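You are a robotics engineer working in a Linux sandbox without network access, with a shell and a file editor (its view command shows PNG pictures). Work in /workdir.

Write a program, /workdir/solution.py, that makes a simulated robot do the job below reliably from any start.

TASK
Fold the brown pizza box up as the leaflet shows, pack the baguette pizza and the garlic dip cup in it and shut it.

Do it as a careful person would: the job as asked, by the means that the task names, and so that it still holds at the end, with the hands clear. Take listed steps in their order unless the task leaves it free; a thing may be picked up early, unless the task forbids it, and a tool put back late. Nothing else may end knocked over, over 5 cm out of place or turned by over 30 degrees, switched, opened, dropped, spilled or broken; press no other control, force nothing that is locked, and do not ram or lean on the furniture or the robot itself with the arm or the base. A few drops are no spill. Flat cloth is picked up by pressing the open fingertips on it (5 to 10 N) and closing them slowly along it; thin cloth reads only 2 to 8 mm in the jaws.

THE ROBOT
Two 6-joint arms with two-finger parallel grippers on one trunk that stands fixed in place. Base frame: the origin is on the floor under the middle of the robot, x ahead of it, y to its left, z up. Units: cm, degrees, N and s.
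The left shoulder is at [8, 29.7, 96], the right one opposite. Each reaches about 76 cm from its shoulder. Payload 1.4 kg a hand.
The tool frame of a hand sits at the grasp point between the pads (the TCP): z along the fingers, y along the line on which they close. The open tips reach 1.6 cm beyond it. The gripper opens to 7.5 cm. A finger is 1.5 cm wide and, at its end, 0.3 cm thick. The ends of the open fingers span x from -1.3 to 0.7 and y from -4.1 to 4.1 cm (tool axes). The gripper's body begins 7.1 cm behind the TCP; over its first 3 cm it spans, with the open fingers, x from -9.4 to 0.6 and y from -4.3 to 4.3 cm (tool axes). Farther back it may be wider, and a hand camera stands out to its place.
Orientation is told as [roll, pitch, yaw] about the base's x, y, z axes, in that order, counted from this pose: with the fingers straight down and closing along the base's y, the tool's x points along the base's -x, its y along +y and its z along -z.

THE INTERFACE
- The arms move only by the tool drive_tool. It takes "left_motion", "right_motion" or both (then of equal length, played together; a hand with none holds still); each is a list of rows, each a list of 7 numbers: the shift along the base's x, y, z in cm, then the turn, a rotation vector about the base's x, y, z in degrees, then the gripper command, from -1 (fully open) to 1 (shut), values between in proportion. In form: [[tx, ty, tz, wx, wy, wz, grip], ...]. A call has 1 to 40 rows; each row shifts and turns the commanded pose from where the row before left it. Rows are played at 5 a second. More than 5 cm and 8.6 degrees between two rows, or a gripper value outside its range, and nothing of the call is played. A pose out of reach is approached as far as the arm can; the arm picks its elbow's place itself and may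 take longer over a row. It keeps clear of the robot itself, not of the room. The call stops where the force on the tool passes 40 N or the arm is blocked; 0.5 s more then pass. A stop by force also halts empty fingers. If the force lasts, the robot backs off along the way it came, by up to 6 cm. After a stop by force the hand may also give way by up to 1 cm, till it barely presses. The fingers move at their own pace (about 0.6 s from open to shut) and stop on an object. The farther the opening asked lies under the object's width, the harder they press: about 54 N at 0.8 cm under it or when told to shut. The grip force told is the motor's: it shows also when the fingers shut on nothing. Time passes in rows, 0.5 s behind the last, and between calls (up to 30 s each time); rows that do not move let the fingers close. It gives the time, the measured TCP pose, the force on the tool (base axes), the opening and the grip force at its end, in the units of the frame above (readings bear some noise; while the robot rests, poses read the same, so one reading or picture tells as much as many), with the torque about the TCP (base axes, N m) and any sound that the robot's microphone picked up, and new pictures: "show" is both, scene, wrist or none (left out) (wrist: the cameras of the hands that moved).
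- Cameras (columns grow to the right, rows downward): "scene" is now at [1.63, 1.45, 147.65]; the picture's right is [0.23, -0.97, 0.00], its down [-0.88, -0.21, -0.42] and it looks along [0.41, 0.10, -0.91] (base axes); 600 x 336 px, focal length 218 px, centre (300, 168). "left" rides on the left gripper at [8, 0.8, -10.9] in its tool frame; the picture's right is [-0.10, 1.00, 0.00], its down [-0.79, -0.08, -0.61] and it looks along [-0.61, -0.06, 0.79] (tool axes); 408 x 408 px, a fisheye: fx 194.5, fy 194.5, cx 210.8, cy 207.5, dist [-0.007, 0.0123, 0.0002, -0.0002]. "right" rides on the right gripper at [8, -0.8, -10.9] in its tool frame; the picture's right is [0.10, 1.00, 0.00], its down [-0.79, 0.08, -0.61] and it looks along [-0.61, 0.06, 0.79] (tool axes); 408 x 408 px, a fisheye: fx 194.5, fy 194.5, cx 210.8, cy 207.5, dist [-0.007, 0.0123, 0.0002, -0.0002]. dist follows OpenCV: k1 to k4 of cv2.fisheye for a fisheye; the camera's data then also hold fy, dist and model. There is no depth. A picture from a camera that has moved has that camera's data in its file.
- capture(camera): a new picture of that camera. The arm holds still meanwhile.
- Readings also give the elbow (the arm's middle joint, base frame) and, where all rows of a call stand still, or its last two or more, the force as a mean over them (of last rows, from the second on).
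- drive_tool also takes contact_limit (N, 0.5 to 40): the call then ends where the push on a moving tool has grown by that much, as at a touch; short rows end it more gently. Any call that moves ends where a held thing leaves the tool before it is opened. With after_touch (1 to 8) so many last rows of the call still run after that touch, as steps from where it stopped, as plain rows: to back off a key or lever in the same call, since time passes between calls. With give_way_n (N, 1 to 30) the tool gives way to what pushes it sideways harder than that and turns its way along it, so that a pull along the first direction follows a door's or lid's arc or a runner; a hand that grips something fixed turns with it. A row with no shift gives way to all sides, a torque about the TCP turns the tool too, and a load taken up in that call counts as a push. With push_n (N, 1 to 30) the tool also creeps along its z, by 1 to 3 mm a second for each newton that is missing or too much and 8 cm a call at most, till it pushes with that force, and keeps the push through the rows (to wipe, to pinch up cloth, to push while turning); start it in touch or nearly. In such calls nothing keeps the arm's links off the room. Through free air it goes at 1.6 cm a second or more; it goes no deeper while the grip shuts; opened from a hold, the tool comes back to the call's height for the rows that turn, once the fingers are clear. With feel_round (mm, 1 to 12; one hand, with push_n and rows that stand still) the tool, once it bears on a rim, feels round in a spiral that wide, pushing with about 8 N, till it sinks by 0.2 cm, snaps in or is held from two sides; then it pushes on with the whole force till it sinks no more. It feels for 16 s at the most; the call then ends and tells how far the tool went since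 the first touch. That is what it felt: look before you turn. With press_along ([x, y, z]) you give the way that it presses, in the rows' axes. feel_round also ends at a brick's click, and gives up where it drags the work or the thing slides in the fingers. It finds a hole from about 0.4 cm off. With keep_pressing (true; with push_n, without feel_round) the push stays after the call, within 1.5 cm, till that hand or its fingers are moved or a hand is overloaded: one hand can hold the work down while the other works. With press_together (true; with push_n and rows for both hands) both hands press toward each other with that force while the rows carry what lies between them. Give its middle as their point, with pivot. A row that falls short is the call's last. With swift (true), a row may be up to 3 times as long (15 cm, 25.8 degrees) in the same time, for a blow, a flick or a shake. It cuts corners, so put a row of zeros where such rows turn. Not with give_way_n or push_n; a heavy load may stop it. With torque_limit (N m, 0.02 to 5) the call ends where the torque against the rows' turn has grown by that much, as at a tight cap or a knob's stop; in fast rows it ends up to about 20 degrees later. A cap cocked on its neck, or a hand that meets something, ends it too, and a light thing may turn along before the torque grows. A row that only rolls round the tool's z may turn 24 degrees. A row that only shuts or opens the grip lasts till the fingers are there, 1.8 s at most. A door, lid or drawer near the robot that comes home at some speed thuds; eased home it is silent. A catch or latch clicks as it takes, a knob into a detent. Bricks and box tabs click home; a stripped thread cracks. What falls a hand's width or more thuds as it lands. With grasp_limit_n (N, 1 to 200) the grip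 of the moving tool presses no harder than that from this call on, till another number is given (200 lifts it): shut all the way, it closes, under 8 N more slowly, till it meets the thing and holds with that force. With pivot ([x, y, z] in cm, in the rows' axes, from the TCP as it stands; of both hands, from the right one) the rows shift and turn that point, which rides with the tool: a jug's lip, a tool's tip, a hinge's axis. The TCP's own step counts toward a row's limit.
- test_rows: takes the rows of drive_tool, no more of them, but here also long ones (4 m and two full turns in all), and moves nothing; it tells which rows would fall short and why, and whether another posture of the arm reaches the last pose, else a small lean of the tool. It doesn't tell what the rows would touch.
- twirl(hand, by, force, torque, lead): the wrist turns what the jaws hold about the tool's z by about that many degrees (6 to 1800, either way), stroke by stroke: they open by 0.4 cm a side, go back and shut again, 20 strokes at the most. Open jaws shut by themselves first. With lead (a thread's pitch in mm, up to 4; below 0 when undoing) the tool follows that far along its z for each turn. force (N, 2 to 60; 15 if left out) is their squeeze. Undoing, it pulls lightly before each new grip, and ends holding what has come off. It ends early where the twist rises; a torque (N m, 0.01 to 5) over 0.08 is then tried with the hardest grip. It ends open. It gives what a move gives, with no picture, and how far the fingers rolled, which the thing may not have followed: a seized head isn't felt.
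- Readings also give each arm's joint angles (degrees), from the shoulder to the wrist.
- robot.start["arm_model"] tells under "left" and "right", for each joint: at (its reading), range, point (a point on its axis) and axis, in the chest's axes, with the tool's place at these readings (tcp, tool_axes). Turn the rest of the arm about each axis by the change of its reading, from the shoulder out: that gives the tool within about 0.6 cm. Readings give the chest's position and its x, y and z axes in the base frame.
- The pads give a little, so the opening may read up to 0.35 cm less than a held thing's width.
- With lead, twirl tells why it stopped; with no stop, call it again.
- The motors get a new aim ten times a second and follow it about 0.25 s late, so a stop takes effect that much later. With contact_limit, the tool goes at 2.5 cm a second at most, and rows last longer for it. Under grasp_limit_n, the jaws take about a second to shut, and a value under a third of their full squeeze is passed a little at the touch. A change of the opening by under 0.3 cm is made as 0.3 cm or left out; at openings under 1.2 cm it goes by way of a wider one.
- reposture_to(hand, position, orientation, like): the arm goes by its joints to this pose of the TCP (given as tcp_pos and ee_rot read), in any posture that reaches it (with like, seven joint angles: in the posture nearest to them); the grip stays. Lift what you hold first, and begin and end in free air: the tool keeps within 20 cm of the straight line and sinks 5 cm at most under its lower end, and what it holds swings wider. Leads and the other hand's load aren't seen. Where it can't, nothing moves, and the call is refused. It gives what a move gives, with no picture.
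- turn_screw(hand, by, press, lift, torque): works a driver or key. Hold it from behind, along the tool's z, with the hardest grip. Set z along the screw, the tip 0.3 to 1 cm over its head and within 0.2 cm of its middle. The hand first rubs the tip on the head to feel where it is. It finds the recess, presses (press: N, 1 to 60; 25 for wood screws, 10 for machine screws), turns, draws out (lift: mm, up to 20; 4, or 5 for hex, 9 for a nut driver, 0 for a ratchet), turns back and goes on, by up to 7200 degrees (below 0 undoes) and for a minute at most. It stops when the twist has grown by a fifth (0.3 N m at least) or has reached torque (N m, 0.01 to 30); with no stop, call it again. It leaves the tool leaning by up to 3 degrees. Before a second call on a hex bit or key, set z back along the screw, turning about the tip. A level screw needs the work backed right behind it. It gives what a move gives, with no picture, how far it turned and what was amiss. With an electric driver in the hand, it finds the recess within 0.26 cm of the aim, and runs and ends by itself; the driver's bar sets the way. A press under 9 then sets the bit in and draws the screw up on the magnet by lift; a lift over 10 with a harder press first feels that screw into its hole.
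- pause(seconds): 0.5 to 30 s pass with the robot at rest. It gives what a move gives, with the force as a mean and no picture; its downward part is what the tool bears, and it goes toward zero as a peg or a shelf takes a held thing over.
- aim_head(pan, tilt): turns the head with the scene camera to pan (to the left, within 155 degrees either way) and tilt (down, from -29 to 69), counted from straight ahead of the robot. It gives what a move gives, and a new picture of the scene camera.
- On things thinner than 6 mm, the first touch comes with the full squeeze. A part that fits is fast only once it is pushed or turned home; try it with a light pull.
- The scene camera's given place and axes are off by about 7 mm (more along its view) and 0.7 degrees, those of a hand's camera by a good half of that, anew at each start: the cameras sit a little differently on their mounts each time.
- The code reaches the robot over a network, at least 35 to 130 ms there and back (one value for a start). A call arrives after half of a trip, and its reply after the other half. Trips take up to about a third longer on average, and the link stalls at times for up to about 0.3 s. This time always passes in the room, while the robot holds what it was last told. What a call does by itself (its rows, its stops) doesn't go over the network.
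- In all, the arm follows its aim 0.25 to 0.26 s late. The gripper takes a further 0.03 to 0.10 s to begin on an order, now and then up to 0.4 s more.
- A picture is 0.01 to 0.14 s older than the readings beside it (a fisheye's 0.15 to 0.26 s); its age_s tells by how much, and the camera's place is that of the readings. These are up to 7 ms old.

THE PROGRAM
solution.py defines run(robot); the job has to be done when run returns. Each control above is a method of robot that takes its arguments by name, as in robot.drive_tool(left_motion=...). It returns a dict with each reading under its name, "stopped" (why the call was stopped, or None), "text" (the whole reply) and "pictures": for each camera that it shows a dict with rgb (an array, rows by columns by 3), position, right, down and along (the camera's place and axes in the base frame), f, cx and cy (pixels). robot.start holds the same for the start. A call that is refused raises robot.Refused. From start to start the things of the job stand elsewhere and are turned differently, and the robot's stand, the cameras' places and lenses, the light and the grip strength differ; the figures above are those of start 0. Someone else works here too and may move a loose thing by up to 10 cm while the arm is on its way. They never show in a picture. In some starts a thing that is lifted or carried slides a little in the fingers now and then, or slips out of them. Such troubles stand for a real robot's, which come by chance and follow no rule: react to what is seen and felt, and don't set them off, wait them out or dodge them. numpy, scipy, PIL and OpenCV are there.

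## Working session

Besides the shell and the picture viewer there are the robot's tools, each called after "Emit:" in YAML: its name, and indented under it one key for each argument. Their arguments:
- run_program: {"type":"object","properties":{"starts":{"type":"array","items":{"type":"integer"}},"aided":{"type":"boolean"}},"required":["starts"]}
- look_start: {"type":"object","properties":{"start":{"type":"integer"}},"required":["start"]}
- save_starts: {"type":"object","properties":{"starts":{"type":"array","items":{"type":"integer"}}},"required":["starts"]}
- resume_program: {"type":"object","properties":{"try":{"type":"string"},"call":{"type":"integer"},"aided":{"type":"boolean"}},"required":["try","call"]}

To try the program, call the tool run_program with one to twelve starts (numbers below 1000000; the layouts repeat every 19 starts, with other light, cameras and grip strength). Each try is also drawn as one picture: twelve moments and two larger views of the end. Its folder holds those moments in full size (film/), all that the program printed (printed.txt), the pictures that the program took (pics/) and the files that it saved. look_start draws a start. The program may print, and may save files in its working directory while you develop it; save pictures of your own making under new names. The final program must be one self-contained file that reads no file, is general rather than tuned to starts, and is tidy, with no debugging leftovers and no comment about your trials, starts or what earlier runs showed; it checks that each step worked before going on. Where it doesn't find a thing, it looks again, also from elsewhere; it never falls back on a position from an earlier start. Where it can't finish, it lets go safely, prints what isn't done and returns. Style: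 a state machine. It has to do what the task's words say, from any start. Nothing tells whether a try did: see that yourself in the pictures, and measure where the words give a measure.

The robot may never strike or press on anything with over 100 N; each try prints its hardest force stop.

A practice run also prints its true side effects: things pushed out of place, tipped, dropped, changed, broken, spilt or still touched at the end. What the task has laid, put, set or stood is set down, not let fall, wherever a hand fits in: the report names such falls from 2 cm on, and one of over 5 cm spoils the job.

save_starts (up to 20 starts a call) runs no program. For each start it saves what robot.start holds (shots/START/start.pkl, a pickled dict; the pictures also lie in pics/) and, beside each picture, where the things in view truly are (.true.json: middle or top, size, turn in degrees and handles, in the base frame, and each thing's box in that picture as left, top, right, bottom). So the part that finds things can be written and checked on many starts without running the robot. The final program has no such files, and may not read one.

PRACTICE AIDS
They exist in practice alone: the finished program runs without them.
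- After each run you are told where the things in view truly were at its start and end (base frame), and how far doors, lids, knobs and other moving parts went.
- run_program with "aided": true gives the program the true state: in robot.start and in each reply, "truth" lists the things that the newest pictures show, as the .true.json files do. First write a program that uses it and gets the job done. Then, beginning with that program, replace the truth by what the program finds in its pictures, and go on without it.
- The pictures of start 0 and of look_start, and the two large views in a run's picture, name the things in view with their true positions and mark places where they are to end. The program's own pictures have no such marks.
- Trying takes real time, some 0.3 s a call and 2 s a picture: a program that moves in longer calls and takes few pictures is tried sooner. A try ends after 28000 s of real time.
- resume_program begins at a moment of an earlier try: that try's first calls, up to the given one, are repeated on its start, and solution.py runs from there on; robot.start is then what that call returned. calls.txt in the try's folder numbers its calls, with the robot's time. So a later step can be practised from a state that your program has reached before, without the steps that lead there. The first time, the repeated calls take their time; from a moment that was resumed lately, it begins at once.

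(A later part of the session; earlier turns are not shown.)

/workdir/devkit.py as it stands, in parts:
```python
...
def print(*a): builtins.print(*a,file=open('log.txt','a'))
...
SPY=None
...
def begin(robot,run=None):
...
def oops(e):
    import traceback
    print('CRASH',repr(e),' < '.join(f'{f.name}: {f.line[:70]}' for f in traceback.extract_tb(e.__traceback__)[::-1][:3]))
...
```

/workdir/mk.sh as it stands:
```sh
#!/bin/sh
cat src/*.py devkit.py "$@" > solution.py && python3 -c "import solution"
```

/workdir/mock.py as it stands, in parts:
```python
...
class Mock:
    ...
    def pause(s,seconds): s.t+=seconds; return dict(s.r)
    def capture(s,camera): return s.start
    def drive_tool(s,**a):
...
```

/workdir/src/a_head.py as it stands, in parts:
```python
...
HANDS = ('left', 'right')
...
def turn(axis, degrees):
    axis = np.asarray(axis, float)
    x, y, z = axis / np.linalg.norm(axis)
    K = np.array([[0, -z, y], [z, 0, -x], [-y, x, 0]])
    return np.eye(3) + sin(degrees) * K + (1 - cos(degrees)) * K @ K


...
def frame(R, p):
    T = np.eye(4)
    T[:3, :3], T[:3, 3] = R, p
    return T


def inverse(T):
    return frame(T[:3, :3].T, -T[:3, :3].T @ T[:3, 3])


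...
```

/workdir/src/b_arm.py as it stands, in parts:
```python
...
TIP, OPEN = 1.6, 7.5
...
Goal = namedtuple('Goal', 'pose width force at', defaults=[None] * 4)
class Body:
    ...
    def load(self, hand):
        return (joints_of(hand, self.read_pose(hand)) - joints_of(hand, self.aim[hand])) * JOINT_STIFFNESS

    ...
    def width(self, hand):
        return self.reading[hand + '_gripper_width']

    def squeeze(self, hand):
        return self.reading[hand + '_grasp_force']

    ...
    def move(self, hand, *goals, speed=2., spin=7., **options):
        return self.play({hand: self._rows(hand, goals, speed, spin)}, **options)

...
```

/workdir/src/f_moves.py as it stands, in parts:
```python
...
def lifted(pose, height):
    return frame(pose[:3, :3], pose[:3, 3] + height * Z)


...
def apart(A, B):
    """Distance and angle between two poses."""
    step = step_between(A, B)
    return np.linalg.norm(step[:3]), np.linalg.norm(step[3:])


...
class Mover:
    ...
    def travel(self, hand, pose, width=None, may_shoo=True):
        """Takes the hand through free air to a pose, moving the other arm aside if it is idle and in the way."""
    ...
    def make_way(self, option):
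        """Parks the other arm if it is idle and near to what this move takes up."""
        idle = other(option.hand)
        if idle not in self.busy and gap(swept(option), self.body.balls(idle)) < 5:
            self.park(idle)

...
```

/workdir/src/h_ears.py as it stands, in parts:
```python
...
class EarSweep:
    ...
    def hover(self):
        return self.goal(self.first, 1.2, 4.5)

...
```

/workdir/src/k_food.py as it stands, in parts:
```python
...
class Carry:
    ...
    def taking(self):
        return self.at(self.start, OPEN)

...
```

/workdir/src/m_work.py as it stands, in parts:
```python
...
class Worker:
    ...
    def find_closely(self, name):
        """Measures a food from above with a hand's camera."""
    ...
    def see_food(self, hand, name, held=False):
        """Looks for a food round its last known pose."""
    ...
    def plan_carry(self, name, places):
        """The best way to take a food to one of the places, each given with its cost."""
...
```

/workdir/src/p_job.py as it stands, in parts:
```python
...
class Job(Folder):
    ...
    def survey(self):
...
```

```bash
cd /workdir && cat > x.py <<'E'
VERBOSE=False; KEEP=False
def run(robot):
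    job,st=begin(robot); b=job.body; K=int(os.getcwd().split('start')[-1])
    try:
        job.step='survey'; job.survey(); name='baguette'
        pose=job.find_closely(name)
        option=job.plan_carry(name,[(pose,0)]); hand,c=option.hand,option.move
        job.mover.make_way(option); job.mover.travel(hand,c.hover().pose,OPEN)
        c.start=job.see_food(hand,name); home=c.start
        def true():
            t=SPY.T['baguette pizza']; return frame(turn(Z,t['yaw']),[*t['centre'][:2],74])
        rel=inverse(true())@home
        b.move(hand,c.hover(),c.at(c.start,OPEN,2.5))
        ws=lambda: f'{b.width(hand)}/{b.squeeze(hand)}'+('!' if b.reading['stopped'] else '')
        rng=np.random.default_rng(K)
        for k in range(150):
            lim=3 if k<100 else 2
            at=true()@rel
            if apart(at,home)[0]>2.5: b.move(hand,Goal(lifted(b.pose(hand),4))); b.move(hand,c.at(at,OPEN,4))
            b.move(hand,c.at(at@frame(turn(Z,rng.normal()*2),[0,rng.uniform(-.4,.4),rng.uniform(-.2,.3)]),OPEN),speed=.8,wait=1); t0=SPY.t
            b.move(hand,Goal(width=0),wait=14,grasp_limit_n=lim); o=[ws(),f't{SPY.t-t0:.1f}']
            b.move(hand,c.at(at,lift=1.8),c.at(home@frame(turn(Z,15),2*X),lift=1.8),c.at(home,lift=1.8),speed=1.5,spin=6,wait=2); o+=[ws(),f"z{SPY.T['baguette pizza']['centre'][2]}"]
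            b.move(hand,c.at(home,lift=.35),speed=.8,wait=2); o.append(ws())
            b.move(hand,Goal(width=OPEN),wait=3)
            print('G',lim,' '.join(o))
        b.move(hand,c.hover())
    except Exception as e: oops(e)
E
./mk.sh x.py; cat > g.py <<'E'
import sys,glob,re,numpy as np
for d in sorted(glob.glob(f'runs/{sys.argv[1]}_*')):
    L=[l.split() for l in open(d+'/log.txt') if l.startswith(('G','CRASH'))]
    print('==',d,len(L)); ref=None; n=0
    for k,l in enumerate(L):
        if l[0]!='G': print(l); continue
        w=[float(x.split('/')[0]) for x in (l[2],l[4],l[6])]; ref=ref or w[0]
        if '!' in ''.join(l) or max(abs(np.array(w)-ref))>.3 or float(l[5][1:])<76 or k%50==0:
            n+=1
            if n<14: print(k,' '.join(l[1:]))
        ref=np.median([float(x[2].split('/')[0]) for x in L[max(k-2,0):k+1]])
    print('odd',n)
E
```

```text
(no output)
```

Emit:
run_program:
  starts: [22,41,54,4]
  aided: true

```text
start 22: the program ran to its end; ended at 2042 s after 785 calls; force stops 0; side effects: baguette pizza broken; picture: runs/079_start22/film.png
truly, at the start (base frame, cm): brown pizza box middle [36.3, 5.9, 74.1], turned -15.0 degrees; baguette pizza middle [29.3, -15.7, 75.3], turned -175.0 degrees; brown pizza box inside top [36.3, 6.0, 74.3], turned -15.0 degrees; garlic dip cup middle [60.7, -15.1, 75.4], turned -156.0 degrees; brown pizza box left side middle [25.4, 8.7, 74.1], turned to 0.0 degrees (shut 90.0, open 0.0); brown pizza box back wall middle [39.2, 17.2, 74.1], turned to -0.0 degrees (shut 90.0, open 0.0); brown pizza box front wall middle [33.3, -5.5, 74.1], turned to -0.0 degrees (shut 90.0, open 0.0); brown pizza box left back ear middle [28.4, 20.0, 74.1], turned to 0.0 degrees (shut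 90.0, open 0.0); brown pizza box left front ear middle [22.4, -2.9, 74.1], turned to -0.0 degrees (shut 90.0, open 0.0); brown pizza box right side middle [47.1, 3.0, 74.1], turned to 0.0 degrees (shut 90.0, open 0.0); brown pizza box wall top middle [32.7, -7.9, 74.1], turned to 0.0 degrees (shut 90.0, open 0.0); brown pizza box inner wall middle [32.1, -10.3, 74.1], turned to 0.0 degrees (shut 90.0, open 0.0); brown pizza box right back ear middle [50.0, 14.3, 74.1], turned to 0.0 degrees (shut 90.0, open 0.0); brown pizza box right front ear middle [44.1, -8.5, 74.1], turned to -0.0 degrees (shut 90.0, open 0.0); brown pizza box lid middle [42.1, 28.0, 74.1], turned to 0.0 degrees (shut 90.0, open 0.0); brown pizza box left lid wing middle [32.2, 30.9, 74.1], turned to 0.0 degrees (shut 90.0, open 0.0)
truly, at the end (base frame, cm): brown pizza box middle [37.3, 8.6, 74.2], turned 1.0 degrees; baguette pizza middle [29.3, -15.3, 75.1], turned -174.0 degrees; brown pizza box inside top [37.3, 8.8, 74.3], turned 1.0 degrees; garlic dip cup middle [60.7, -15.1, 75.4], turned -156.0 degrees; brown pizza box inner wall middle [37.5, -8.1, 74.2], turned to -0.0 degrees (shut 90.0, open 0.0); brown pizza box left front ear middle [26.3, -3.5, 74.2], turned to 0.0 degrees (shut 90.0, open 0.0); brown pizza box wall top middle [37.5, -5.6, 74.2], turned to -0.0 degrees (shut 90.0, open 0.0); brown pizza box front wall middle [37.5, -3.1, 74.2], turned to -0.0 degrees (shut 90.0, open 0.0); brown pizza box right front ear middle [48.7, -3.2, 74.2], turned to -0.0 degrees (shut 90.0, open 0.0); brown pizza box left side middle [26.1, 8.4, 74.2], turned to 0.0 degrees (shut 90.0, open 0.0); brown pizza box right side middle [48.5, 8.8, 74.2], turned to 0.0 degrees (shut 90.0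, open 0.0); brown pizza box left back ear middle [25.9, 20.1, 74.2], turned to 0.0 degrees (shut 90.0, open 0.0); brown pizza box back wall middle [37.1, 20.3, 74.1], turned to 0.0 degrees (shut 90.0, open 0.0); brown pizza box right back ear middle [48.3, 20.4, 74.2], turned to 0.0 degrees (shut 90.0, open 0.0)
truly, parts that move: brown pizza box left side turns from 90 (shut) to 0 (open) degrees: 0 at the start, 0 to 0 on the way, 0 at the end; brown pizza box back wall turns from 90 (shut) to 0 (open) degrees: -0 at the start, -0 to -0 on the way, 0 at the end; brown pizza box front wall turns from 90 (shut) to 0 (open) degrees: -0 at the start, -0.1 to 0.1 on the way, -0 at the end; brown pizza box left back ear turns from 90 (shut) to 0 (open) degrees: 0 at the start, 0 to 0 on the way, 0 at the end; brown pizza box left front ear turns from 90 (shut) to 0 (open) degrees: -0 at the start, -0 to -0 on the way, 0 at the end; brown pizza box right side turns from 90 (shut) to 0 (open) degrees: 0 at the start, 0 to 0 on the way, 0 at the end; brown pizza box wall top turns from 90 (shut) to 0 (open) degrees: 0 at the start, -0.2 to 0 on the way, -0 at the end; brown pizza box inner wall turns from 90 (shut) to 0 (open) degrees: 0 at the start, -0.2 to 0 on the way, -0 at the end

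start 41: the program ran to its end; ended at 1909 s after 781 calls; force stops 0; side effects: baguette pizza broken; picture: runs/079_start41/film.png
truly, at the start (base frame, cm): brown pizza box middle [36.3, 5.9, 74.1], turned -15.0 degrees; baguette pizza middle [29.3, -15.7, 75.3], turned -175.0 degrees; brown pizza box inside top [36.3, 6.0, 74.3], turned -15.0 degrees; garlic dip cup middle [60.7, -15.1, 75.4], turned -156.0 degrees; brown pizza box left side middle [25.4, 8.7, 74.1], turned to 0.0 degrees (shut 90.0, open 0.0); brown pizza box inner wall middle [32.1, -10.2, 74.1], turned to 0.0 degrees (shut 90.0, open 0.0); brown pizza box left front ear middle [22.4, -2.8, 74.1], turned to -0.0 degrees (shut 90.0, open 0.0); brown pizza box wall top middle [32.7, -7.9, 74.1], turned to 0.0 degrees (shut 90.0, open 0.0); brown pizza box front wall middle [33.3, -5.5, 74.1], turned to -0.0 degrees (shut 90.0, open 0.0); brown pizza box left back ear middle [28.4, 20.0, 74.1], turned to 0.0 degrees (shut 90.0, open 0.0); brown pizza box right front ear middle [44.1, -8.5, 74.1], turned to -0.0 degrees (shut 90.0, open 0.0); brown pizza box back wall middle [39.2, 17.2, 74.1], turned to -0.0 degrees (shut 90.0, open 0.0); brown pizza box right side middle [47.1, 3.0, 74.1], turned to 0.0 degrees (shut 90.0, open 0.0); brown pizza box right back ear middle [50.0, 14.3, 74.1], turned to 0.0 degrees (shut 90.0, open 0.0); brown pizza box left lid wing middle [32.2, 30.9, 74.1], turned to 0.0 degrees (shut 90.0, open 0.0); brown pizza box lid middle [42.1, 28.1, 74.1], turned to 0.0 degrees (shut 90.0, open 0.0)
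truly, at the end (base frame, cm): brown pizza box middle [36.4, 6.3, 74.2], turned -15.0 degrees; baguette pizza middle [29.4, -17.0, 75.3], turned -175.0 degrees; brown pizza box inside top [36.4, 6.5, 74.3], turned -15.0 degrees; garlic dip cup middle [60.7, -15.1, 75.4], turned -156.0 degrees; brown pizza box inner wall middle [32.2, -9.8, 74.2], turned to -0.0 degrees (shut 90.0, open 0.0); brown pizza box wall top middle [32.8, -7.4, 74.2], turned to -0.0 degrees (shut 90.0, open 0.0); brown pizza box front wall middle [33.4, -5.0, 74.2], turned to 0.0 degrees (shut 90.0, open 0.0); brown pizza box right front ear middle [44.2, -8.0, 74.2], turned to 0.0 degrees (shut 90.0, open 0.0); brown pizza box left front ear middle [22.6, -2.4, 74.2], turned to 0.0 degrees (shut 90.0, open 0.0); brown pizza box right side middle [47.3, 3.5, 74.2], turned to -0.0 degrees (shut 90.0, open 0.0); brown pizza box left side middle [25.5, 9.2, 74.2], turned to -0.0 degrees (shut 90.0, open 0.0); brown pizza box back wall middle [39.4, 17.7, 74.1], turned to -0.0 degrees (shut 90.0, open 0.0); brown pizza box right back ear middle [50.2, 14.8, 74.2], turned to 0.0 degrees (shut 90.0, open 0.0); brown pizza box left back ear middle [28.5, 20.4, 74.2], turned to 0.0 degrees (shut 90.0, open 0.0)
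truly, parts that move: brown pizza box left side turns from 90 (shut) to 0 (open) degrees: 0 at the start, 0 to 0 on the way, -0 at the end; brown pizza box inner wall turns from 90 (shut) to 0 (open) degrees: 0 at the start, 0 to 0 on the way, -0 at the end; brown pizza box left front ear turns from 90 (shut) to 0 (open) degrees: -0 at the start, -0 to -0 on the way, 0 at the end; brown pizza box wall top turns from 90 (shut) to 0 (open) degrees: 0 at the start, 0 to 0 on the way, -0 at the end; brown pizza box front wall turns from 90 (shut) to 0 (open) degrees: -0 at the start, -0 to -0 on the way, 0 at the end; brown pizza box left back ear turns from 90 (shut) to 0 (open) degrees: 0 at the start, 0 to 0 on the way, 0 at the end; brown pizza box right front ear turns from 90 (shut) to 0 (open) degrees: -0 at the start, -0 to -0 on the way, 0 at the end; brown pizza box back wall turns from 90 (shut) to 0 (open) degrees: -0 at the start, -0 to -0 on the way, -0 at the end

start 54: the program ran to its end; ended at 1923 s after 779 calls; force stops 1, the hardest at 40 N; side effects: baguette pizza broken; picture: runs/079_start54/film.png
truly, at the start (base frame, cm): brown pizza box middle [45.1, 22.0, 74.1], turned 18.0 degrees; baguette pizza middle [49.3, -10.5, 75.3], turned 20.0 degrees; brown pizza box inside top [45.1, 22.2, 74.3], turned 18.0 degrees; garlic dip cup middle [52.3, -1.1, 75.4], turned 179.0 degrees; brown pizza box left side middle [34.5, 18.6, 74.1], turned to 0.0 degrees (shut 90.0, open 0.0); brown pizza box left back ear middle [30.9, 29.7, 74.1], turned to 0.0 degrees (shut 90.0, open 0.0); brown pizza box back wall middle [41.5, 33.2, 74.1], turned to -0.0 degrees (shut 90.0, open 0.0); brown pizza box left front ear middle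 [38.2, 7.2, 74.1], turned to -0.0 degrees (shut 90.0, open 0.0); brown pizza box left lid wing middle [28.2, 40.9, 74.1], turned to 0.0 degrees (shut 90.0, open 0.0); brown pizza box lid middle [38.0, 43.8, 74.1], turned to 0.0 degrees (shut 90.0, open 0.0); brown pizza box front wall middle [48.8, 10.9, 74.1], turned to -0.0 degrees (shut 90.0, open 0.0); brown pizza box wall top middle [49.6, 8.5, 74.1], turned to 0.0 degrees (shut 90.0, open 0.0); brown pizza box right side middle [55.8, 25.5, 74.1], turned to 0.0 degrees (shut 90.0, open 0.0); brown pizza box right back ear middle [52.2, 36.6, 74.1], turned to 0.0 degrees (shut 90.0, open 0.0); brown pizza box inner wall middle [50.3, 6.2, 74.1], turned to 0.0 degrees (shut 90.0, open 0.0); brown pizza box right lid wing middle [47.7, 47.3, 74.1], turned to 0.0 degrees (shut 90.0, open 0.0)
truly, at the end (base frame, cm): brown pizza box middle [45.1, 22.0, 74.1], turned 18.0 degrees; baguette pizza middle [49.2, -10.2, 75.3], turned 19.0 degrees; brown pizza box inside top [45.1, 22.2, 74.3], turned 18.0 degrees; garlic dip cup middle [52.3, -1.1, 75.4], turned 179.0 degrees; brown pizza box inner wall middle [50.3, 6.2, 74.1], turned to 0.0 degrees (shut 90.0, open 0.0); brown pizza box wall top middle [49.6, 8.5, 74.1], turned to 0.0 degrees (shut 90.0, open 0.0); brown pizza box left front ear middle [38.2, 7.2, 74.1], turned to -0.0 degrees (shut 90.0, open 0.0); brown pizza box front wall middle [48.8, 10.9, 74.1], turned to -0.0 degrees (shut 90.0, open 0.0); brown pizza box right front ear middle [59.5, 14.2, 74.1], turned to -0.0 degrees (shut 90.0, open 0.0); brown pizza box left lid wing middle [28.2, 40.9, 74.1], turned to 0.0 degrees (shut 90.0, open 0.0); brown pizza box lid flap middle [34.7, 54.1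, 74.1], turned to 0.0 degrees (shut 90.0, open 0.0); brown pizza box left side middle [34.5, 18.6, 74.1], turned to 0.0 degrees (shut 90.0, open 0.0); brown pizza box lid middle [38.0, 43.8, 74.1], turned to 0.0 degrees (shut 90.0, open 0.0); brown pizza box left back ear middle [30.9, 29.7, 74.1], turned to 0.0 degrees (shut 90.0, open 0.0); brown pizza box right side middle [55.8, 25.5, 74.1], turned to 0.0 degrees (shut 90.0, open 0.0); brown pizza box right lid wing middle [47.7, 47.3, 74.1], turned to 0.0 degrees (shut 90.0, open 0.0)
truly, parts that move: brown pizza box left side turns from 90 (shut) to 0 (open) degrees: 0 at the start, 0 to 0 on the way, 0 at the end; brown pizza box left back ear turns from 90 (shut) to 0 (open) degrees: 0 at the start, 0 to 0 on the way, 0 at the end; brown pizza box back wall turns from 90 (shut) to 0 (open) degrees: -0 at the start, -0 to -0 on the way, -0 at the end; brown pizza box left front ear turns from 90 (shut) to 0 (open) degrees: -0 at the start, -0 to -0 on the way, -0 at the end; brown pizza box left lid wing turns from 90 (shut) to 0 (open) degrees: 0 at the start, 0 to 0 on the way, 0 at the end; brown pizza box lid turns from 90 (shut) to 0 (open) degrees: 0 at the start, 0 to 0 on the way, 0 at the end; brown pizza box front wall turns from 90 (shut) to 0 (open) degrees: -0 at the start, -0 to -0 on the way, -0 at the end; brown pizza box wall top turns from 90 (shut) to 0 (open) degrees: 0 at the start, 0 to 0 on the way, 0 at the end

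start 4: the program ran to its end; ended at 2065 s after 778 calls; force stops 0; side effects: baguette pizza broken; picture: runs/079_start4/film.png
truly, at the start (base frame, cm): brown pizza box middle [43.1, 31.6, 74.1], turned 9.0 degrees; baguette pizza middle [40.6, -1.4, 75.3], turned 18.0 degrees; brown pizza box inside top [43.1, 31.7, 74.3], turned 9.0 degrees; garlic dip cup middle [59.2, -0.3, 75.4], turned -167.0 degrees; brown pizza box left side middle [32.1, 29.7, 74.1], turned to 0.0 degrees (shut 90.0, open 0.0); brown pizza box left back ear middle [30.2, 41.2, 74.1], turned to 0.0 degrees (shut 90.0, open 0.0); brown pizza box left front ear middle [34.1, 17.9, 74.1], turned to -0.0 degrees (shut 90.0, open 0.0); brown pizza box back wall middle [41.2, 43.1, 74.1], turned to -0.0 degrees (shut 90.0, open 0.0); brown pizza box front wall middle [45.1, 20.0, 74.1], turned to -0.0 degrees (shut 90.0, open 0.0); brown pizza box wall top middle [45.5, 17.5, 74.1], turned to 0.0 degrees (shut 90.0, open 0.0); brown pizza box left lid wing middle [29.2, 52.8, 74.1], turned to 0.0 degrees (shut 90.0, open 0.0); brown pizza box inner wall middle [45.9, 15.1, 74.1], turned to 0.0 degrees (shut 90.0, open 0.0); brown pizza box right side middle [54.2, 33.4, 74.1], turned to 0.0 degrees (shut 90.0, open 0.0); brown pizza box lid middle [39.4, 54.2, 74.1], turned to 0.0 degrees (shut 90.0, open 0.0); brown pizza box right back ear middle [52.3, 44.9, 74.1], turned to 0.0 degrees (shut 90.0, open 0.0); brown pizza box right front ear middle [56.2, 21.6, 74.1], turned to -0.0 degrees (shut 90.0, open 0.0)
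truly, at the end (base frame, cm): brown pizza box middle [43.1, 31.6, 74.1], turned 9.0 degrees; baguette pizza middle [39.4, 0.1, 75.3], turned 19.0 degrees; brown pizza box inside top [43.1, 31.7, 74.3], turned 9.0 degrees; garlic dip cup middle [59.2, -0.3, 75.4], turned -167.0 degrees; brown pizza box inner wall middle [45.9, 15.1, 74.1], turned to 0.0 degrees (shut 90.0, open 0.0); brown pizza box left front ear middle [34.1, 17.9, 74.1], turned to -0.0 degrees (shut 90.0, open 0.0); brown pizza box wall top middle [45.5, 17.5, 74.1], turned to 0.0 degrees (shut 90.0, open 0.0); brown pizza box front wall middle [45.1, 20.0, 74.1], turned to -0.0 degrees (shut 90.0, open 0.0); brown pizza box left side middle [32.1, 29.7, 74.1], turned to 0.0 degrees (shut 90.0, open 0.0); brown pizza box right side middle [54.2, 33.4, 74.1], turned to 0.0 degrees (shut 90.0, open 0.0); brown pizza box left back ear middle [30.2, 41.2, 74.1], turned to 0.0 degrees (shut 90.0, open 0.0); brown pizza box back wall middle [41.2, 43.1, 74.1], turned to -0.0 degrees (shut 90.0, open 0.0); leaflet middle [69.7, 32.3, 87.3], turned -94.0 degrees
truly, parts that move: brown pizza box left side turns from 90 (shut) to 0 (open) degrees: 0 at the start, 0 to 0 on the way, 0 at the end; brown pizza box left back ear turns from 90 (shut) to 0 (open) degrees: 0 at the start, 0 to 0 on the way, 0 at the end; brown pizza box left front ear turns from 90 (shut) to 0 (open) degrees: -0 at the start, -0 to -0 on the way, -0 at the end; brown pizza box back wall turns from 90 (shut) to 0 (open) degrees: -0 at the start, -0 to -0 on the way, -0 at the end; brown pizza box front wall turns from 90 (shut) to 0 (open) degrees: -0 at the start, -0 to -0 on the way, -0 at the end; brown pizza box wall top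 turns from 90 (shut) to 0 (open) degrees: 0 at the start, 0 to 0 on the way, 0 at the end; brown pizza box left lid wing turns from 90 (shut) to 0 (open) degrees: 0 at the start, 0 to 0 on the way, 0 at the end; brown pizza box inner wall turns from 90 (shut) to 0 (open) degrees: 0 at the start, 0 to 0 on the way, 0 at the end
```

```bash
cd /workdir; python3 g.py 079
```

```text
== runs/079_start22 150
0 3 4.5/3.1 t5.4 4.5/3.5 z76.4 4.5/3.1
10 3 4.08/6.1 t5.2 4.07/5.6 z76.2 4.07/5.4
15 3 4.46/2.8 t5.4 3.84/4.0 z75.3 3.88/5.9
19 3 4.03/5.5 t5.4 4.03/5.6 z75.9 4.03/4.9
21 3 4.2/3.2 t5.8 4.2/3.3 z75.9 4.2/3.4
24 3 4.43/2.5 t5.4 4.43/2.1 z75.9 4.43/2.3
26 3 4.18/3.7 t5.4 4.16/3.9 z75.9 4.16/3.6
28 3 4.12/3.7 t6.0 4.12/4.2 z75.9 4.12/4.5
29 3 4.22/3.7 t5.2 4.22/2.6 z75.9 4.22/3.5
30 3 4.22/3.2 t5.6 4.22/3.1 z75.8 4.22/3.0
31 3 4.48/2.8 t5.7 4.48/2.4 z75.9 4.48/2.2
32 3 4.2/3.5 t5.2 4.2/3.0 z75.8 4.2/3.4
33 3 4.48/2.6 t5.4 4.01/4.7 z75.5 4.03/6.5
odd 117
== runs/079_start4 150
0 3 4.5/3.0 t5.0 4.5/3.1 z76.0 4.5/2.1
14 3 3.98/7.0 t5.7 3.98/7.2 z76.4 3.98/6.7
19 3 4.1/4.8 t5.2 4.1/4.1 z76.4 4.1/4.9
29 3 4.1/5.6 t5.9 3.4/11.7 z75.9 3.38/6.8
30 3 3.64/3.7 t5.9 3.64/3.5 z76.3 3.64/3.7
31 3 3.64/4.0 t5.6 3.64/3.3 z76.2 3.64/3.2
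37 3 3.6/3.3 t5.8 3.62/3.3 z75.9 3.62/4.3
50 3 3.74/2.0 t5.7 3.74/1.8 z76.2 3.74/2.3
51 3 3.6/3.2 t5.6 3.6/4.0 z75.9 3.62/3.7
61 3 3.6/3.2 t5.7 3.6/3.6 z75.9 3.6/4.1
62 3 3.65/2.9 t5.8 3.65/3.4 z75.9 3.65/3.6
64 3 3.64/2.9 t6.0 3.64/3.3 z75.9 3.64/3.4
65 3 3.64/3.2 t6.0 3.64/3.2 z75.8 3.64/2.6
odd 92
== runs/079_start41 150
0 3 4.42/5.2 t5.4 4.42/4.4 z76.5 4.42/4.3
22 3 4.67/2.8 t5.2 4.67/3.1 z76.2 4.67/2.7
50 3 4.5/3.7 t5.0 4.5/3.4 z76.2 4.5/3.4
62 3 4.5/3.5 t5.2 4.5/3.6 z75.9 4.5/3.6
71 3 4.67/2.6 t5.3 4.08/1.5 z75.3 4.15/5.5
73 3 4.65/2.8 t5.1 4.65/2.7 z75.9 4.65/2.8
83 3 4.75/2.3 t5.2 4.4/3.6 z75.8 4.4/5.0
91 3 4.75/2.5 t5.2 1.85/0.1! z75.3 0.0/46.2
100 2 4.75/2.2 t5.2 4.75/2.4 z76.1 4.75/2.7
104 2 4.85/1.4 t5.3 4.45/1.8 z75.3 4.45/2.5
105 2 4.42/4.1 t5.4 4.42/3.8 z76.4 4.42/4.3
106 2 4.35/4.7 t5.0 4.35/4.8 z76.3 4.35/4.8
108 2 4.75/2.2 t5.2 4.75/1.9 z76.3 4.75/1.8
odd 21
== runs/079_start54 150
0 3 4.64/1.0 t5.2 4.64/1.9 z76.7 4.64/2.5
6 3 4.64/2.5 t5.2 4.06/7.4 z75.6 3.71/16.1
7 3 3.94/3.3 t5.4 3.94/3.0 z76.7 3.94/3.4
8 3 3.89/3.9 t5.4 3.89/2.9 z76.1 3.89/3.9
24 3 3.92/3.1 t5.4 3.71/3.4 z75.3 3.71/4.9
39 3 4.03/1.8 t5.6 4.03/2.3 z75.9 4.03/2.6
44 3 3.83/4.3 t5.6 3.65/6.2 z75.3 3.65/5.8
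50 3 4.03/2.1 t5.6 4.03/1.9 z76.4 4.03/2.2
74 3 4.18/2.1 t5.4 1.88/0.1! z75.3 0.0/43.2
77 3 3.77/3.7 t5.6 3.77/3.7 z76.6 3.77/4.2
81 3 4.15/1.9 t5.6 3.51/7.8 z76.5 3.54/6.7
100 2 3.86/2.5 t5.8 3.86/2.5 z76.6 3.86/2.7
106 2 3.68/4.4 t5.8 3.68/3.9 z75.9 3.68/4.7
odd 18
```

```bash
cd /workdir
for k in 41 22; do grep "^G" runs/079_start$k/log.txt | awk '{printf "%s ", $3; if (NR%25==0) print ""}' | head -6; echo; done; grep "^G" runs/079_start4/log.txt | head -30| awk '{printf "%s ", $3}'; echo;  grep "^G" runs/079_start22/log.txt | sed -n 10,22p
```

```text
4.42/5.2 4.53/3.8 4.5/3.9 4.5/3.7 4.42/4.5 4.75/1.8 4.5/3.6 4.5/4.1 4.38/5.4 4.4/4.4 4.5/3.0 4.5/3.6 4.5/4.1 4.42/4.3 4.5/3.7 4.5/3.9 4.42/4.5 4.5/3.2 4.5/3.4 4.35/5.3 4.33/5.2 4.5/3.4 4.67/2.8 4.45/3.6 4.4/4.3 
4.5/3.6 4.5/3.5 4.5/3.5 4.4/4.4 4.5/3.4 4.5/3.2 4.5/3.4 4.4/5.1 4.5/3.8 4.4/4.9 4.5/3.5 4.5/3.8 4.5/4.1 4.35/5.2 4.5/3.5 4.35/5.1 4.5/3.4 4.4/4.3 4.5/3.4 4.35/5.1 4.45/4.1 4.33/5.0 4.5/2.8 4.5/3.9 4.4/4.5 
4.5/3.7 4.5/3.4 4.5/2.7 4.4/4.1 4.5/3.3 4.5/3.8 4.42/3.6 4.5/3.3 4.42/3.6 4.5/3.5 4.5/3.4 4.42/4.8 4.5/3.5 4.5/3.8 4.5/3.1 4.7/3.4 4.47/4.1 4.5/4.1 4.5/4.0 4.42/4.7 4.5/3.6 4.67/2.6 4.5/3.3 4.65/2.8 4.45/3.7 
4.47/4.1 4.5/3.6 4.5/3.4 4.53/4.0 4.5/3.3 4.53/4.0 4.5/3.2 4.5/3.4 4.75/2.3 4.5/3.6 4.75/1.9 4.5/3.7 4.75/2.4 4.5/3.6 4.5/3.4 4.5/3.5 4.75/2.5 4.53/3.8 4.5/3.7 4.4/4.0 4.5/3.7 4.5/3.5 4.5/3.4 4.47/3.2 4.4/4.7 
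4.75/2.2 4.7/2.3 4.65/2.6 4.85/1.1 4.85/1.4 4.42/4.1 4.35/4.7 4.6/2.8 4.75/2.2 4.4/4.8 4.62/2.4 4.75/1.7 4.62/3.3 4.42/3.8 4.45/4.1 4.65/3.2 4.42/4.6 4.65/2.3 4.6/2.8 4.75/1.5 4.8/1.5 3.65/8.1 3.25/5.4 3.62/1.4 3.62/1.3 
3.62/1.7 3.62/1.3 3.62/1.9 3.62/1.4 3.62/1.9 3.3/4.8 3.27/4.6 3.42/2.6 3.42/2.9 3.45/2.4 3.6/1.3 3.62/1.5 3.17/6.4 3.62/0.9 3.62/1.3 3.15/6.4 3.62/1.0 3.62/1.0 3.62/1.6 3.62/1.1 3.2/6.5 3.42/2.7 3.48/2.5 3.45/2.4 3.4/2.9 

4.5/3.1 4.48/2.5 4.48/3.0 4.45/3.0 4.41/4.5 4.48/3.3 4.46/3.0 4.46/3.0 4.45/3.4 4.39/4.5 4.08/6.1 4.43/2.7 4.2/3.6 4.46/2.1 4.33/2.4 4.46/2.8 4.37/2.5 4.16/4.2 4.16/3.3 4.03/5.5 4.22/2.9 4.2/3.2 4.1/4.4 4.08/4.7 4.43/2.5 
4.2/3.2 4.18/3.7 4.05/4.8 4.12/3.7 4.22/3.7 4.22/3.2 4.48/2.8 4.2/3.5 4.48/2.6 4.48/2.3 4.2/3.5 4.39/2.7 4.2/2.6 4.45/2.4 3.88/2.2 3.82/3.2 3.91/2.9 3.88/3.2 3.86/3.5 4.1/2.7 3.82/4.2 3.88/3.4 4.14/2.3 4.14/2.2 3.91/3.2 
3.9/3.5 3.86/2.7 3.84/3.0 3.88/3.4 3.86/3.3 3.9/2.9 3.88/2.5 3.86/3.0 3.91/3.1 3.9/2.7 3.93/2.8 3.86/2.8 3.84/3.3 3.84/2.6 3.88/2.6 3.7/4.7 3.88/3.0 3.84/2.6 3.88/3.2 3.84/3.3 3.97/2.2 3.82/3.5 3.86/3.4 3.97/3.2 3.72/4.2 
3.97/2.2 3.86/3.5 3.93/2.3 3.59/3.8 3.46/4.7 3.8/1.5 3.59/3.4 3.57/3.7 3.61/2.8 3.61/3.7 3.63/3.1 3.57/3.1 3.7/3.3 3.59/3.9 3.63/4.1 3.7/2.6 3.57/3.2 3.31/6.2 3.78/2.4 3.44/5.1 3.63/3.3 3.55/2.4 3.4/2.3 3.72/2.5 3.51/2.9 
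3.7/1.9 3.7/1.7 3.67/1.6 3.21/2.8 4.9/2.1 3.1/5.0 4.52/1.6 2.89/6.4 2.98/5.5 3.7/1.2 3.59/1.4 3.69/1.1 3.38/2.0 4.56/1.1 4.94/1.2 4.83/1.9 4.65/1.3 4.35/1.5 4.24/1.2 4.64/2.1 2.98/4.6 4.54/1.4 3.95/1.9 3.67/2.3 0.0/0.1 
0.0/28.4 3.21/2.9 3.33/2.1 3.0/4.0 3.33/1.0 2.89/6.6 3.12/2.7 2.91/5.7 2.74/16.6 2.94/2.8 2.96/3.1 2.93/2.5 2.93/3.1 2.94/2.7 2.96/2.6 2.94/2.6 2.96/3.2 2.75/5.2 2.94/2.8 2.96/2.7 2.96/2.4 2.96/2.9 2.94/2.9 2.94/2.7 2.94/2.8 

4.5/3.0 4.41/3.6 4.48/2.4 4.48/3.1 4.46/2.8 4.48/3.0 4.48/2.7 4.48/2.9 4.5/3.2 4.5/2.6 4.48/3.0 4.39/3.1 4.48/2.6 4.46/3.3 3.98/7.0 4.45/1.7 4.46/2.3 4.43/2.2 4.23/3.1 4.1/4.8 4.46/2.6 4.34/2.8 4.21/3.3 4.25/3.4 4.5/2.2 4.45/2.8 4.48/2.4 4.46/2.5 4.45/1.9 4.1/5.6 
G 3 4.39/4.5 t5.2 4.39/3.7 z76.1 4.39/3.6
G 3 4.08/6.1 t5.2 4.07/5.6 z76.2 4.07/5.4
G 3 4.43/2.7 t5.2 4.43/2.6 z76.2 4.43/2.0
G 3 4.2/3.6 t5.4 4.2/2.9 z76.2 4.2/3.2
G 3 4.46/2.1 t5.2 4.46/2.2 z76.1 4.46/1.8
G 3 4.33/2.4 t5.4 4.33/2.2 z76.0 4.33/2.1
G 3 4.46/2.8 t5.4 3.84/4.0 z75.3 3.88/5.9
G 3 4.37/2.5 t5.4 4.37/3.3 z76.0 4.37/2.7
G 3 4.16/4.2 t5.2 4.16/3.3 z76.1 4.16/3.8
G 3 4.16/3.3 t5.6 4.16/3.6 z76.1 4.14/3.5
G 3 4.03/5.5 t5.4 4.03/5.6 z75.9 4.03/4.9
G 3 4.22/2.9 t5.6 4.22/3.3 z76.0 4.22/3.1
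G 3 4.2/3.2 t5.8 4.2/3.3 z75.9 4.2/3.4
```

```bash
cd /workdir && cat > x.py <<'E'
VERBOSE=False; KEEP=False
def run(robot):
    job,st=begin(robot); b=job.body; K=int(os.getcwd().split('start')[-1])
    try:
        g=lambda w: 1-2*w/7.5
        r=robot.test_rows(left_motion=[[0,0,0,0,0,0,-1]]); print('KEYS',list(r)); fast='left_gripper_width' in r
        def probe(hand):
            return robot.test_rows(**{hand+'_motion':[[0,0,0,0,0,0,-1]]}) if fast else robot.capture(camera=hand)
        def trace(tag,hand,w,lim,T,start=7.5):
            r=robot.drive_tool(**{hand+'_motion':[[0,0,0,0,0,0,g(start)]]*3},grasp_limit_n=200); t0=r['t']
            r=robot.drive_tool(**{hand+'_motion':[[0,0,.02*(-1)**trace.n,0,0,0,g(w)]]},grasp_limit_n=lim); trace.n+=1
            out=[r]
            while out[-1]['t']-t0<T and len(out)<40: out.append(probe(hand))
            print('T',tag,w,lim,start,'!' if r['stopped'] else '',' '.join(f"{o['t']-t0:.2f}:{o[hand+'_gripper_width']}/{o[hand+'_grasp_force']}" for o in out))
        trace.n=0
        for k in range(3):
            for w,lim,T,s in ((4.55,200,1.5,7.5),(4.55,200,1.5,4.9),(4.55,12,2,7.5),(4.55,5,3,7.5),(0,3,3.5,7.5)): trace('air','left',w,lim,T,s)
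        robot.drive_tool(left_motion=[[0,0,0,0,0,0,-1]]*3,grasp_limit_n=200); b.pause(.5)
        job.step='survey'; job.survey(); name='baguette'
        pose=job.find_closely(name)
        option=job.plan_carry(name,[(pose,0)]); hand,c=option.hand,option.move
        job.mover.make_way(option); job.mover.travel(hand,c.hover().pose,OPEN)
        c.start=job.see_food(hand,name)
        b.move(hand,c.hover(),c.at(c.start,OPEN,2.5)); b.move(hand,c.taking(),speed=.8,wait=1)
        for k in range(12 if fast else 5):
            for w,lim,T,s in ((4.55,200,1.5,7.5),(4.55,200,1.5,5.75),(4.55,12,2,7.5),(4.55,5,3,7.5),(0,3,3.5,7.5)): trace('bag',hand,w,lim,T,s)
        b.move(hand,Goal(width=OPEN),wait=3); b.move(hand,c.hover())
    except Exception as e: oops(e)
E
./mk.sh x.py
```

```text
(no output)
```

Emit:
run_program:
  starts: [22]
  aided: true

```text
start 22: the program ran to its end; ended at 2 s after 4 calls; force stops 0; side effects: none; picture: runs/080_start22/film.png
truly, at the start (base frame, cm): brown pizza box middle [36.3, 5.9, 74.1], turned -15.0 degrees; baguette pizza middle [29.3, -15.7, 75.3], turned -175.0 degrees; brown pizza box inside top [36.3, 6.0, 74.3], turned -15.0 degrees; garlic dip cup middle [60.7, -15.1, 75.4], turned -156.0 degrees; brown pizza box left side middle [25.4, 8.7, 74.1], turned to 0.0 degrees (shut 90.0, open 0.0); brown pizza box back wall middle [39.2, 17.2, 74.1], turned to -0.0 degrees (shut 90.0, open 0.0); brown pizza box front wall middle [33.3, -5.5, 74.1], turned to -0.0 degrees (shut 90.0, open 0.0); brown pizza box left back ear middle [28.4, 20.0, 74.1], turned to 0.0 degrees (shut 90.0, open 0.0); brown pizza box left front ear middle [22.4, -2.9, 74.1], turned to -0.0 degrees (shut 90.0, open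 0.0); brown pizza box right side middle [47.1, 3.0, 74.1], turned to 0.0 degrees (shut 90.0, open 0.0); brown pizza box wall top middle [32.7, -7.9, 74.1], turned to 0.0 degrees (shut 90.0, open 0.0); brown pizza box inner wall middle [32.1, -10.3, 74.1], turned to 0.0 degrees (shut 90.0, open 0.0); brown pizza box right back ear middle [50.0, 14.3, 74.1], turned to 0.0 degrees (shut 90.0, open 0.0); brown pizza box right front ear middle [44.1, -8.5, 74.1], turned to -0.0 degrees (shut 90.0, open 0.0); brown pizza box lid middle [42.1, 28.0, 74.1], turned to 0.0 degrees (shut 90.0, open 0.0); brown pizza box left lid wing middle [32.2, 30.9, 74.1], turned to 0.0 degrees (shut 90.0, open 0.0)
truly, at the end (base frame, cm): brown pizza box middle [36.3, 5.9, 74.1], turned -15.0 degrees; baguette pizza middle [29.3, -15.7, 75.3], turned -175.0 degrees; brown pizza box inside top [36.3, 6.0, 74.3], turned -15.0 degrees; garlic dip cup middle [60.7, -15.1, 75.4], turned -156.0 degrees; brown pizza box left side middle [25.4, 8.7, 74.1], turned to 0.0 degrees (shut 90.0, open 0.0); brown pizza box back wall middle [39.2, 17.2, 74.1], turned to -0.0 degrees (shut 90.0, open 0.0); brown pizza box front wall middle [33.3, -5.5, 74.1], turned to -0.0 degrees (shut 90.0, open 0.0); brown pizza box left back ear middle [28.4, 20.0, 74.1], turned to 0.0 degrees (shut 90.0, open 0.0); brown pizza box left front ear middle [22.4, -2.9, 74.1], turned to -0.0 degrees (shut 90.0, open 0.0); brown pizza box right side middle [47.1, 3.0, 74.1], turned to 0.0 degrees (shut 90.0, open 0.0); brown pizza box wall top middle [32.7, -7.9, 74.1], turned to 0.0 degrees (shut 90.0, open 0.0); brown pizza box inner wall middle [32.1, -10.3, 74.1], turned to 0.0 degrees (shut 90.0, open 0.0); brown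 pizza box right back ear middle [50.0, 14.3, 74.1], turned to 0.0 degrees (shut 90.0, open 0.0); brown pizza box right front ear middle [44.1, -8.5, 74.1], turned to -0.0 degrees (shut 90.0, open 0.0); brown pizza box lid middle [42.1, 28.0, 74.1], turned to 0.0 degrees (shut 90.0, open 0.0); brown pizza box left lid wing middle [32.2, 30.9, 74.1], turned to 0.0 degrees (shut 90.0, open 0.0)
truly, parts that move: brown pizza box left side turns from 90 (shut) to 0 (open) degrees: 0 at the start, 0 to 0 on the way, 0 at the end; brown pizza box back wall turns from 90 (shut) to 0 (open) degrees: -0 at the start, -0 to -0 on the way, -0 at the end; brown pizza box front wall turns from 90 (shut) to 0 (open) degrees: -0 at the start, -0 to -0 on the way, -0 at the end; brown pizza box left back ear turns from 90 (shut) to 0 (open) degrees: 0 at the start, 0 to 0 on the way, 0 at the end; brown pizza box left front ear turns from 90 (shut) to 0 (open) degrees: -0 at the start, -0 to -0 on the way, -0 at the end; brown pizza box right side turns from 90 (shut) to 0 (open) degrees: 0 at the start, 0 to 0 on the way, 0 at the end; brown pizza box wall top turns from 90 (shut) to 0 (open) degrees: 0 at the start, 0 to 0 on the way, 0 at the end; brown pizza box inner wall turns from 90 (shut) to 0 (open) degrees: 0 at the start, 0 to 0 on the way, 0 at the end
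```

```bash
cd /workdir; grep -E "KEYS|CRASH" runs/080_start22/log.txt | cut -c1-400; grep "^T air" runs/080_start22/log.txt | head -10 | cut -c1-330;  grep "^T bag" runs/080_start22/log.txt | head -15 | cut -c1-330
```

```text
KEYS ['stopped', 'text', 'every row is in reach', 'truth', 'pictures']
CRASH KeyError('t') trace: while out[-1]['t']-t0<T and len(out)<40: out.append(probe(hand)) < run: for w,lim,T,s in ((4.55,200,1.5,7.5),(4.55,200,1.5,4.9),(4.55,12,2,7.5
```

```bash
cd /workdir && cat > x.py <<'E'
VERBOSE=False; KEEP=False
def run(robot):
    try:
        g=lambda w: 1-2*w/7.5
        both=lambda rows: dict(left_motion=rows,right_motion=rows)
        res=[]
        for k in range(70):
            for w,lim,s in ((4.55,200,7.5),(4.55,200,5.75),(4.55,200,5.2),(4.55,200,4.9),(4.55,12,5.75),(4.55,5,5.75),(4.55,3,5.2)):
                r=robot.drive_tool(**both([[0,0,0,0,0,0,g(7.5)]]*2+[[0,0,0,0,0,0,g(s)]]*4),grasp_limit_n=200); t0=r['t']; out=[r]
                out.append(robot.drive_tool(**both([[0,0,.02*(-1)**len(res),0,0,0,g(w)]]),grasp_limit_n=lim))
                out+=[robot.pause(seconds=.5) for _ in range(2)]
                res.append(((w,lim,s),[[o['t']-t0]+[o[h+x] for h in HANDS for x in ('_gripper_width','_grasp_force')] for o in out]))
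        pickle.dump(res,open('res.pkl','wb'))
    except Exception as e: oops(e)
E
./mk.sh x.py
```

```text
(no output)
```

Emit:
run_program:
  starts: [22]

```text
start 22: the program ran to its end; ended at 2715 s after 1960 calls; force stops 0; side effects: none; picture: runs/081_start22/film.png
truly, at the start (base frame, cm): brown pizza box middle [36.3, 5.9, 74.1], turned -15.0 degrees; baguette pizza middle [29.3, -15.7, 75.3], turned -175.0 degrees; brown pizza box inside top [36.3, 6.0, 74.3], turned -15.0 degrees; garlic dip cup middle [60.7, -15.1, 75.4], turned -156.0 degrees; brown pizza box left side middle [25.4, 8.7, 74.1], turned to 0.0 degrees (shut 90.0, open 0.0); brown pizza box back wall middle [39.2, 17.2, 74.1], turned to -0.0 degrees (shut 90.0, open 0.0); brown pizza box front wall middle [33.3, -5.5, 74.1], turned to -0.0 degrees (shut 90.0, open 0.0); brown pizza box left back ear middle [28.4, 20.0, 74.1], turned to 0.0 degrees (shut 90.0, open 0.0); brown pizza box left front ear middle [22.4, -2.9, 74.1], turned to -0.0 degrees (shut 90.0, open 0.0); brown pizza box right side middle [47.1, 3.0, 74.1], turned to 0.0 degrees (shut 90.0, open 0.0); brown pizza box wall top middle [32.7, -7.9, 74.1], turned to 0.0 degrees (shut 90.0, open 0.0); brown pizza box inner wall middle [32.1, -10.3, 74.1], turned to 0.0 degrees (shut 90.0, open 0.0); brown pizza box right back ear middle [50.0, 14.3, 74.1], turned to 0.0 degrees (shut 90.0, open 0.0); brown pizza box right front ear middle [44.1, -8.5, 74.1], turned to -0.0 degrees (shut 90.0, open 0.0); brown pizza box lid middle [42.1, 28.0, 74.1], turned to 0.0 degrees (shut 90.0, open 0.0); brown pizza box left lid wing middle [32.2, 30.9, 74.1], turned to 0.0 degrees (shut 90.0,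 open 0.0)
truly, at the end (base frame, cm): brown pizza box middle [36.3, 5.9, 74.1], turned -15.0 degrees; baguette pizza middle [29.3, -15.7, 75.3], turned -175.0 degrees; brown pizza box inside top [36.3, 6.0, 74.3], turned -15.0 degrees; garlic dip cup middle [60.7, -15.1, 75.4], turned -156.0 degrees; brown pizza box left side middle [25.4, 8.7, 74.1], turned to 0.0 degrees (shut 90.0, open 0.0); brown pizza box back wall middle [39.2, 17.2, 74.1], turned to -0.0 degrees (shut 90.0, open 0.0); brown pizza box front wall middle [33.3, -5.5, 74.1], turned to -0.0 degrees (shut 90.0, open 0.0); brown pizza box left back ear middle [28.4, 20.0, 74.1], turned to 0.0 degrees (shut 90.0, open 0.0); brown pizza box left front ear middle [22.4, -2.9, 74.1], turned to -0.0 degrees (shut 90.0, open 0.0); brown pizza box right side middle [47.1, 3.0, 74.1], turned to 0.0 degrees (shut 90.0, open 0.0); brown pizza box wall top middle [32.7, -7.9, 74.1], turned to 0.0 degrees (shut 90.0, open 0.0); brown pizza box inner wall middle [32.1, -10.3, 74.1], turned to 0.0 degrees (shut 90.0, open 0.0); brown pizza box right back ear middle [50.0, 14.3, 74.1], turned to 0.0 degrees (shut 90.0, open 0.0); brown pizza box right front ear middle [44.1, -8.5, 74.1], turned to -0.0 degrees (shut 90.0, open 0.0); brown pizza box lid middle [42.1, 28.0, 74.1], turned to 0.0 degrees (shut 90.0, open 0.0); brown pizza box left lid wing middle [32.2, 30.9, 74.1], turned to 0.0 degrees (shut 90.0, open 0.0)
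truly, parts that move: brown pizza box left side turns from 90 (shut) to 0 (open) degrees: 0 at the start, 0 to 0 on the way, 0 at the end; brown pizza box back wall turns from 90 (shut) to 0 (open) degrees: -0 at the start, -0 to -0 on the way, -0 at the end; brown pizza box front wall turns from 90 (shut) to 0 (open) degrees: -0 at the start, -0 to -0 on the way, -0 at the end; brown pizza box left back ear turns from 90 (shut) to 0 (open) degrees: 0 at the start, 0 to 0 on the way, 0 at the end; brown pizza box left front ear turns from 90 (shut) to 0 (open) degrees: -0 at the start, -0 to -0 on the way, -0 at the end; brown pizza box right side turns from 90 (shut) to 0 (open) degrees: 0 at the start, 0 to 0 on the way, 0 at the end; brown pizza box wall top turns from 90 (shut) to 0 (open) degrees: 0 at the start, 0 to 0 on the way, 0 at the end; brown pizza box inner wall turns from 90 (shut) to 0 (open) degrees: 0 at the start, 0 to 0 on the way, 0 at the end
```

```bash
cd /workdir; python3 - <<'E'
import pickle,numpy as np
R=pickle.load(open('runs/081_start22/res.pkl','rb'))
np.set_printoptions(precision=2,suppress=True,linewidth=200)
for m in dict.fromkeys(r[0] for r in R):
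    A=np.array([r[1] for r in R if r[0]==m]); W=np.r_[A[:,:,1],A[:,:,3]]; F=np.r_[A[:,:,2],A[:,:,4]]
    print(m,'t',np.median(A[:,:,0],0),'max',A[:,1,0].max().round(2))
    for k in range(4): print('   ',np.percentile(W[:,k],[0,2,10,50,90,98,100]),'F',np.percentile(F[:,k],[50,98,100]))
    for w,f in zip(W,F):
        if w.min()<4.25: print('      odd',w,f)
E
```

```text
(4.55, 200, 7.5) t [0.  1.  2.1 3.2] max 1.5
    [7.5 7.5 7.5 7.5 7.5 7.5 7.5] F [0.1 0.2 0.2]
    [4.6 4.6 4.6 4.6 4.6 4.6 4.6] F [0.1 0.2 0.3]
    [4.6 4.6 4.6 4.6 4.6 4.6 4.6] F [0.  0.2 0.2]
    [4.6 4.6 4.6 4.6 4.6 4.6 4.6] F [0.1 0.2 0.2]
(4.55, 200, 5.75) t [0.  1.  2.1 3.2] max 1.2
    [5.79 5.79 5.79 5.79 5.79 5.79 5.79] F [0.1 0.2 0.2]
    [4.6 4.6 4.6 4.6 4.6 4.6 4.6] F [0.1 0.2 0.2]
    [4.6 4.6 4.6 4.6 4.6 4.6 4.6] F [0.  0.2 0.2]
    [4.6 4.6 4.6 4.6 4.6 4.6 4.6] F [0.1 0.2 0.2]
(4.55, 200, 5.2) t [0.  1.  2.1 3.2] max 1.2
    [5.21 5.21 5.21 5.21 5.21 5.21 5.21] F [0.  0.2 0.2]
    [4.6 4.6 4.6 4.6 4.6 4.6 4.6] F [0.1 0.2 0.3]
    [4.6 4.6 4.6 4.6 4.6 4.6 4.6] F [0.1 0.2 0.2]
    [4.6 4.6 4.6 4.6 4.6 4.6 4.6] F [0.1 0.2 0.2]
(4.55, 200, 4.9) t [0.  1.3 2.4 3.5] max 1.4
    [4.9 4.9 4.9 4.9 4.9 4.9 4.9] F [0.05 0.2  0.3 ]
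    [4.6 4.6 4.6 4.6 4.6 4.6 4.6] F [0.  0.2 0.2]
    [4.6 4.6 4.6 4.6 4.6 4.6 4.6] F [0.1 0.2 0.3]
    [4.6 4.6 4.6 4.6 4.6 4.6 4.6] F [0.  0.2 0.3]
(4.55, 12, 5.75) t [0.   1.25 2.35 3.4 ] max 2.2
    [5.79 5.79 5.79 5.79 5.79 5.79 5.79] F [0.  0.2 0.3]
    [4.5  4.5  4.6  4.6  4.62 4.64 4.64] F [0.1 0.2 0.2]
    [4.5  4.5  4.6  4.6  4.62 4.64 4.64] F [0.1 0.2 0.2]
    [4.5  4.5  4.6  4.6  4.62 4.64 4.64] F [0.1 0.2 0.2]
(4.55, 5, 5.75) t [0.  1.4 2.5 3.6] max 1.8
    [5.79 5.79 5.79 5.79 5.79 5.79 5.79] F [0.1 0.2 0.2]
    [4.5  4.5  4.5  4.6  4.62 4.64 4.64] F [0.  0.2 0.2]
    [4.5  4.5  4.5  4.6  4.62 4.64 4.64] F [0.1 0.2 0.2]
    [4.5  4.5  4.5  4.6  4.62 4.64 4.64] F [0.1 0.2 0.2]
(4.55, 3, 5.2) t [0.  1.  2.1 3.2] max 1.2
    [5.21 5.21 5.21 5.21 5.21 5.21 5.21] F [0.1 0.2 0.2]
    [4.5  4.5  4.5  4.6  4.6  4.62 4.62] F [0.1 0.2 0.2]
    [4.5  4.5  4.5  4.6  4.6  4.62 4.62] F [0.1 0.2 0.2]
    [4.5  4.5  4.5  4.6  4.6  4.62 4.62] F [0.  0.2 0.3]
```

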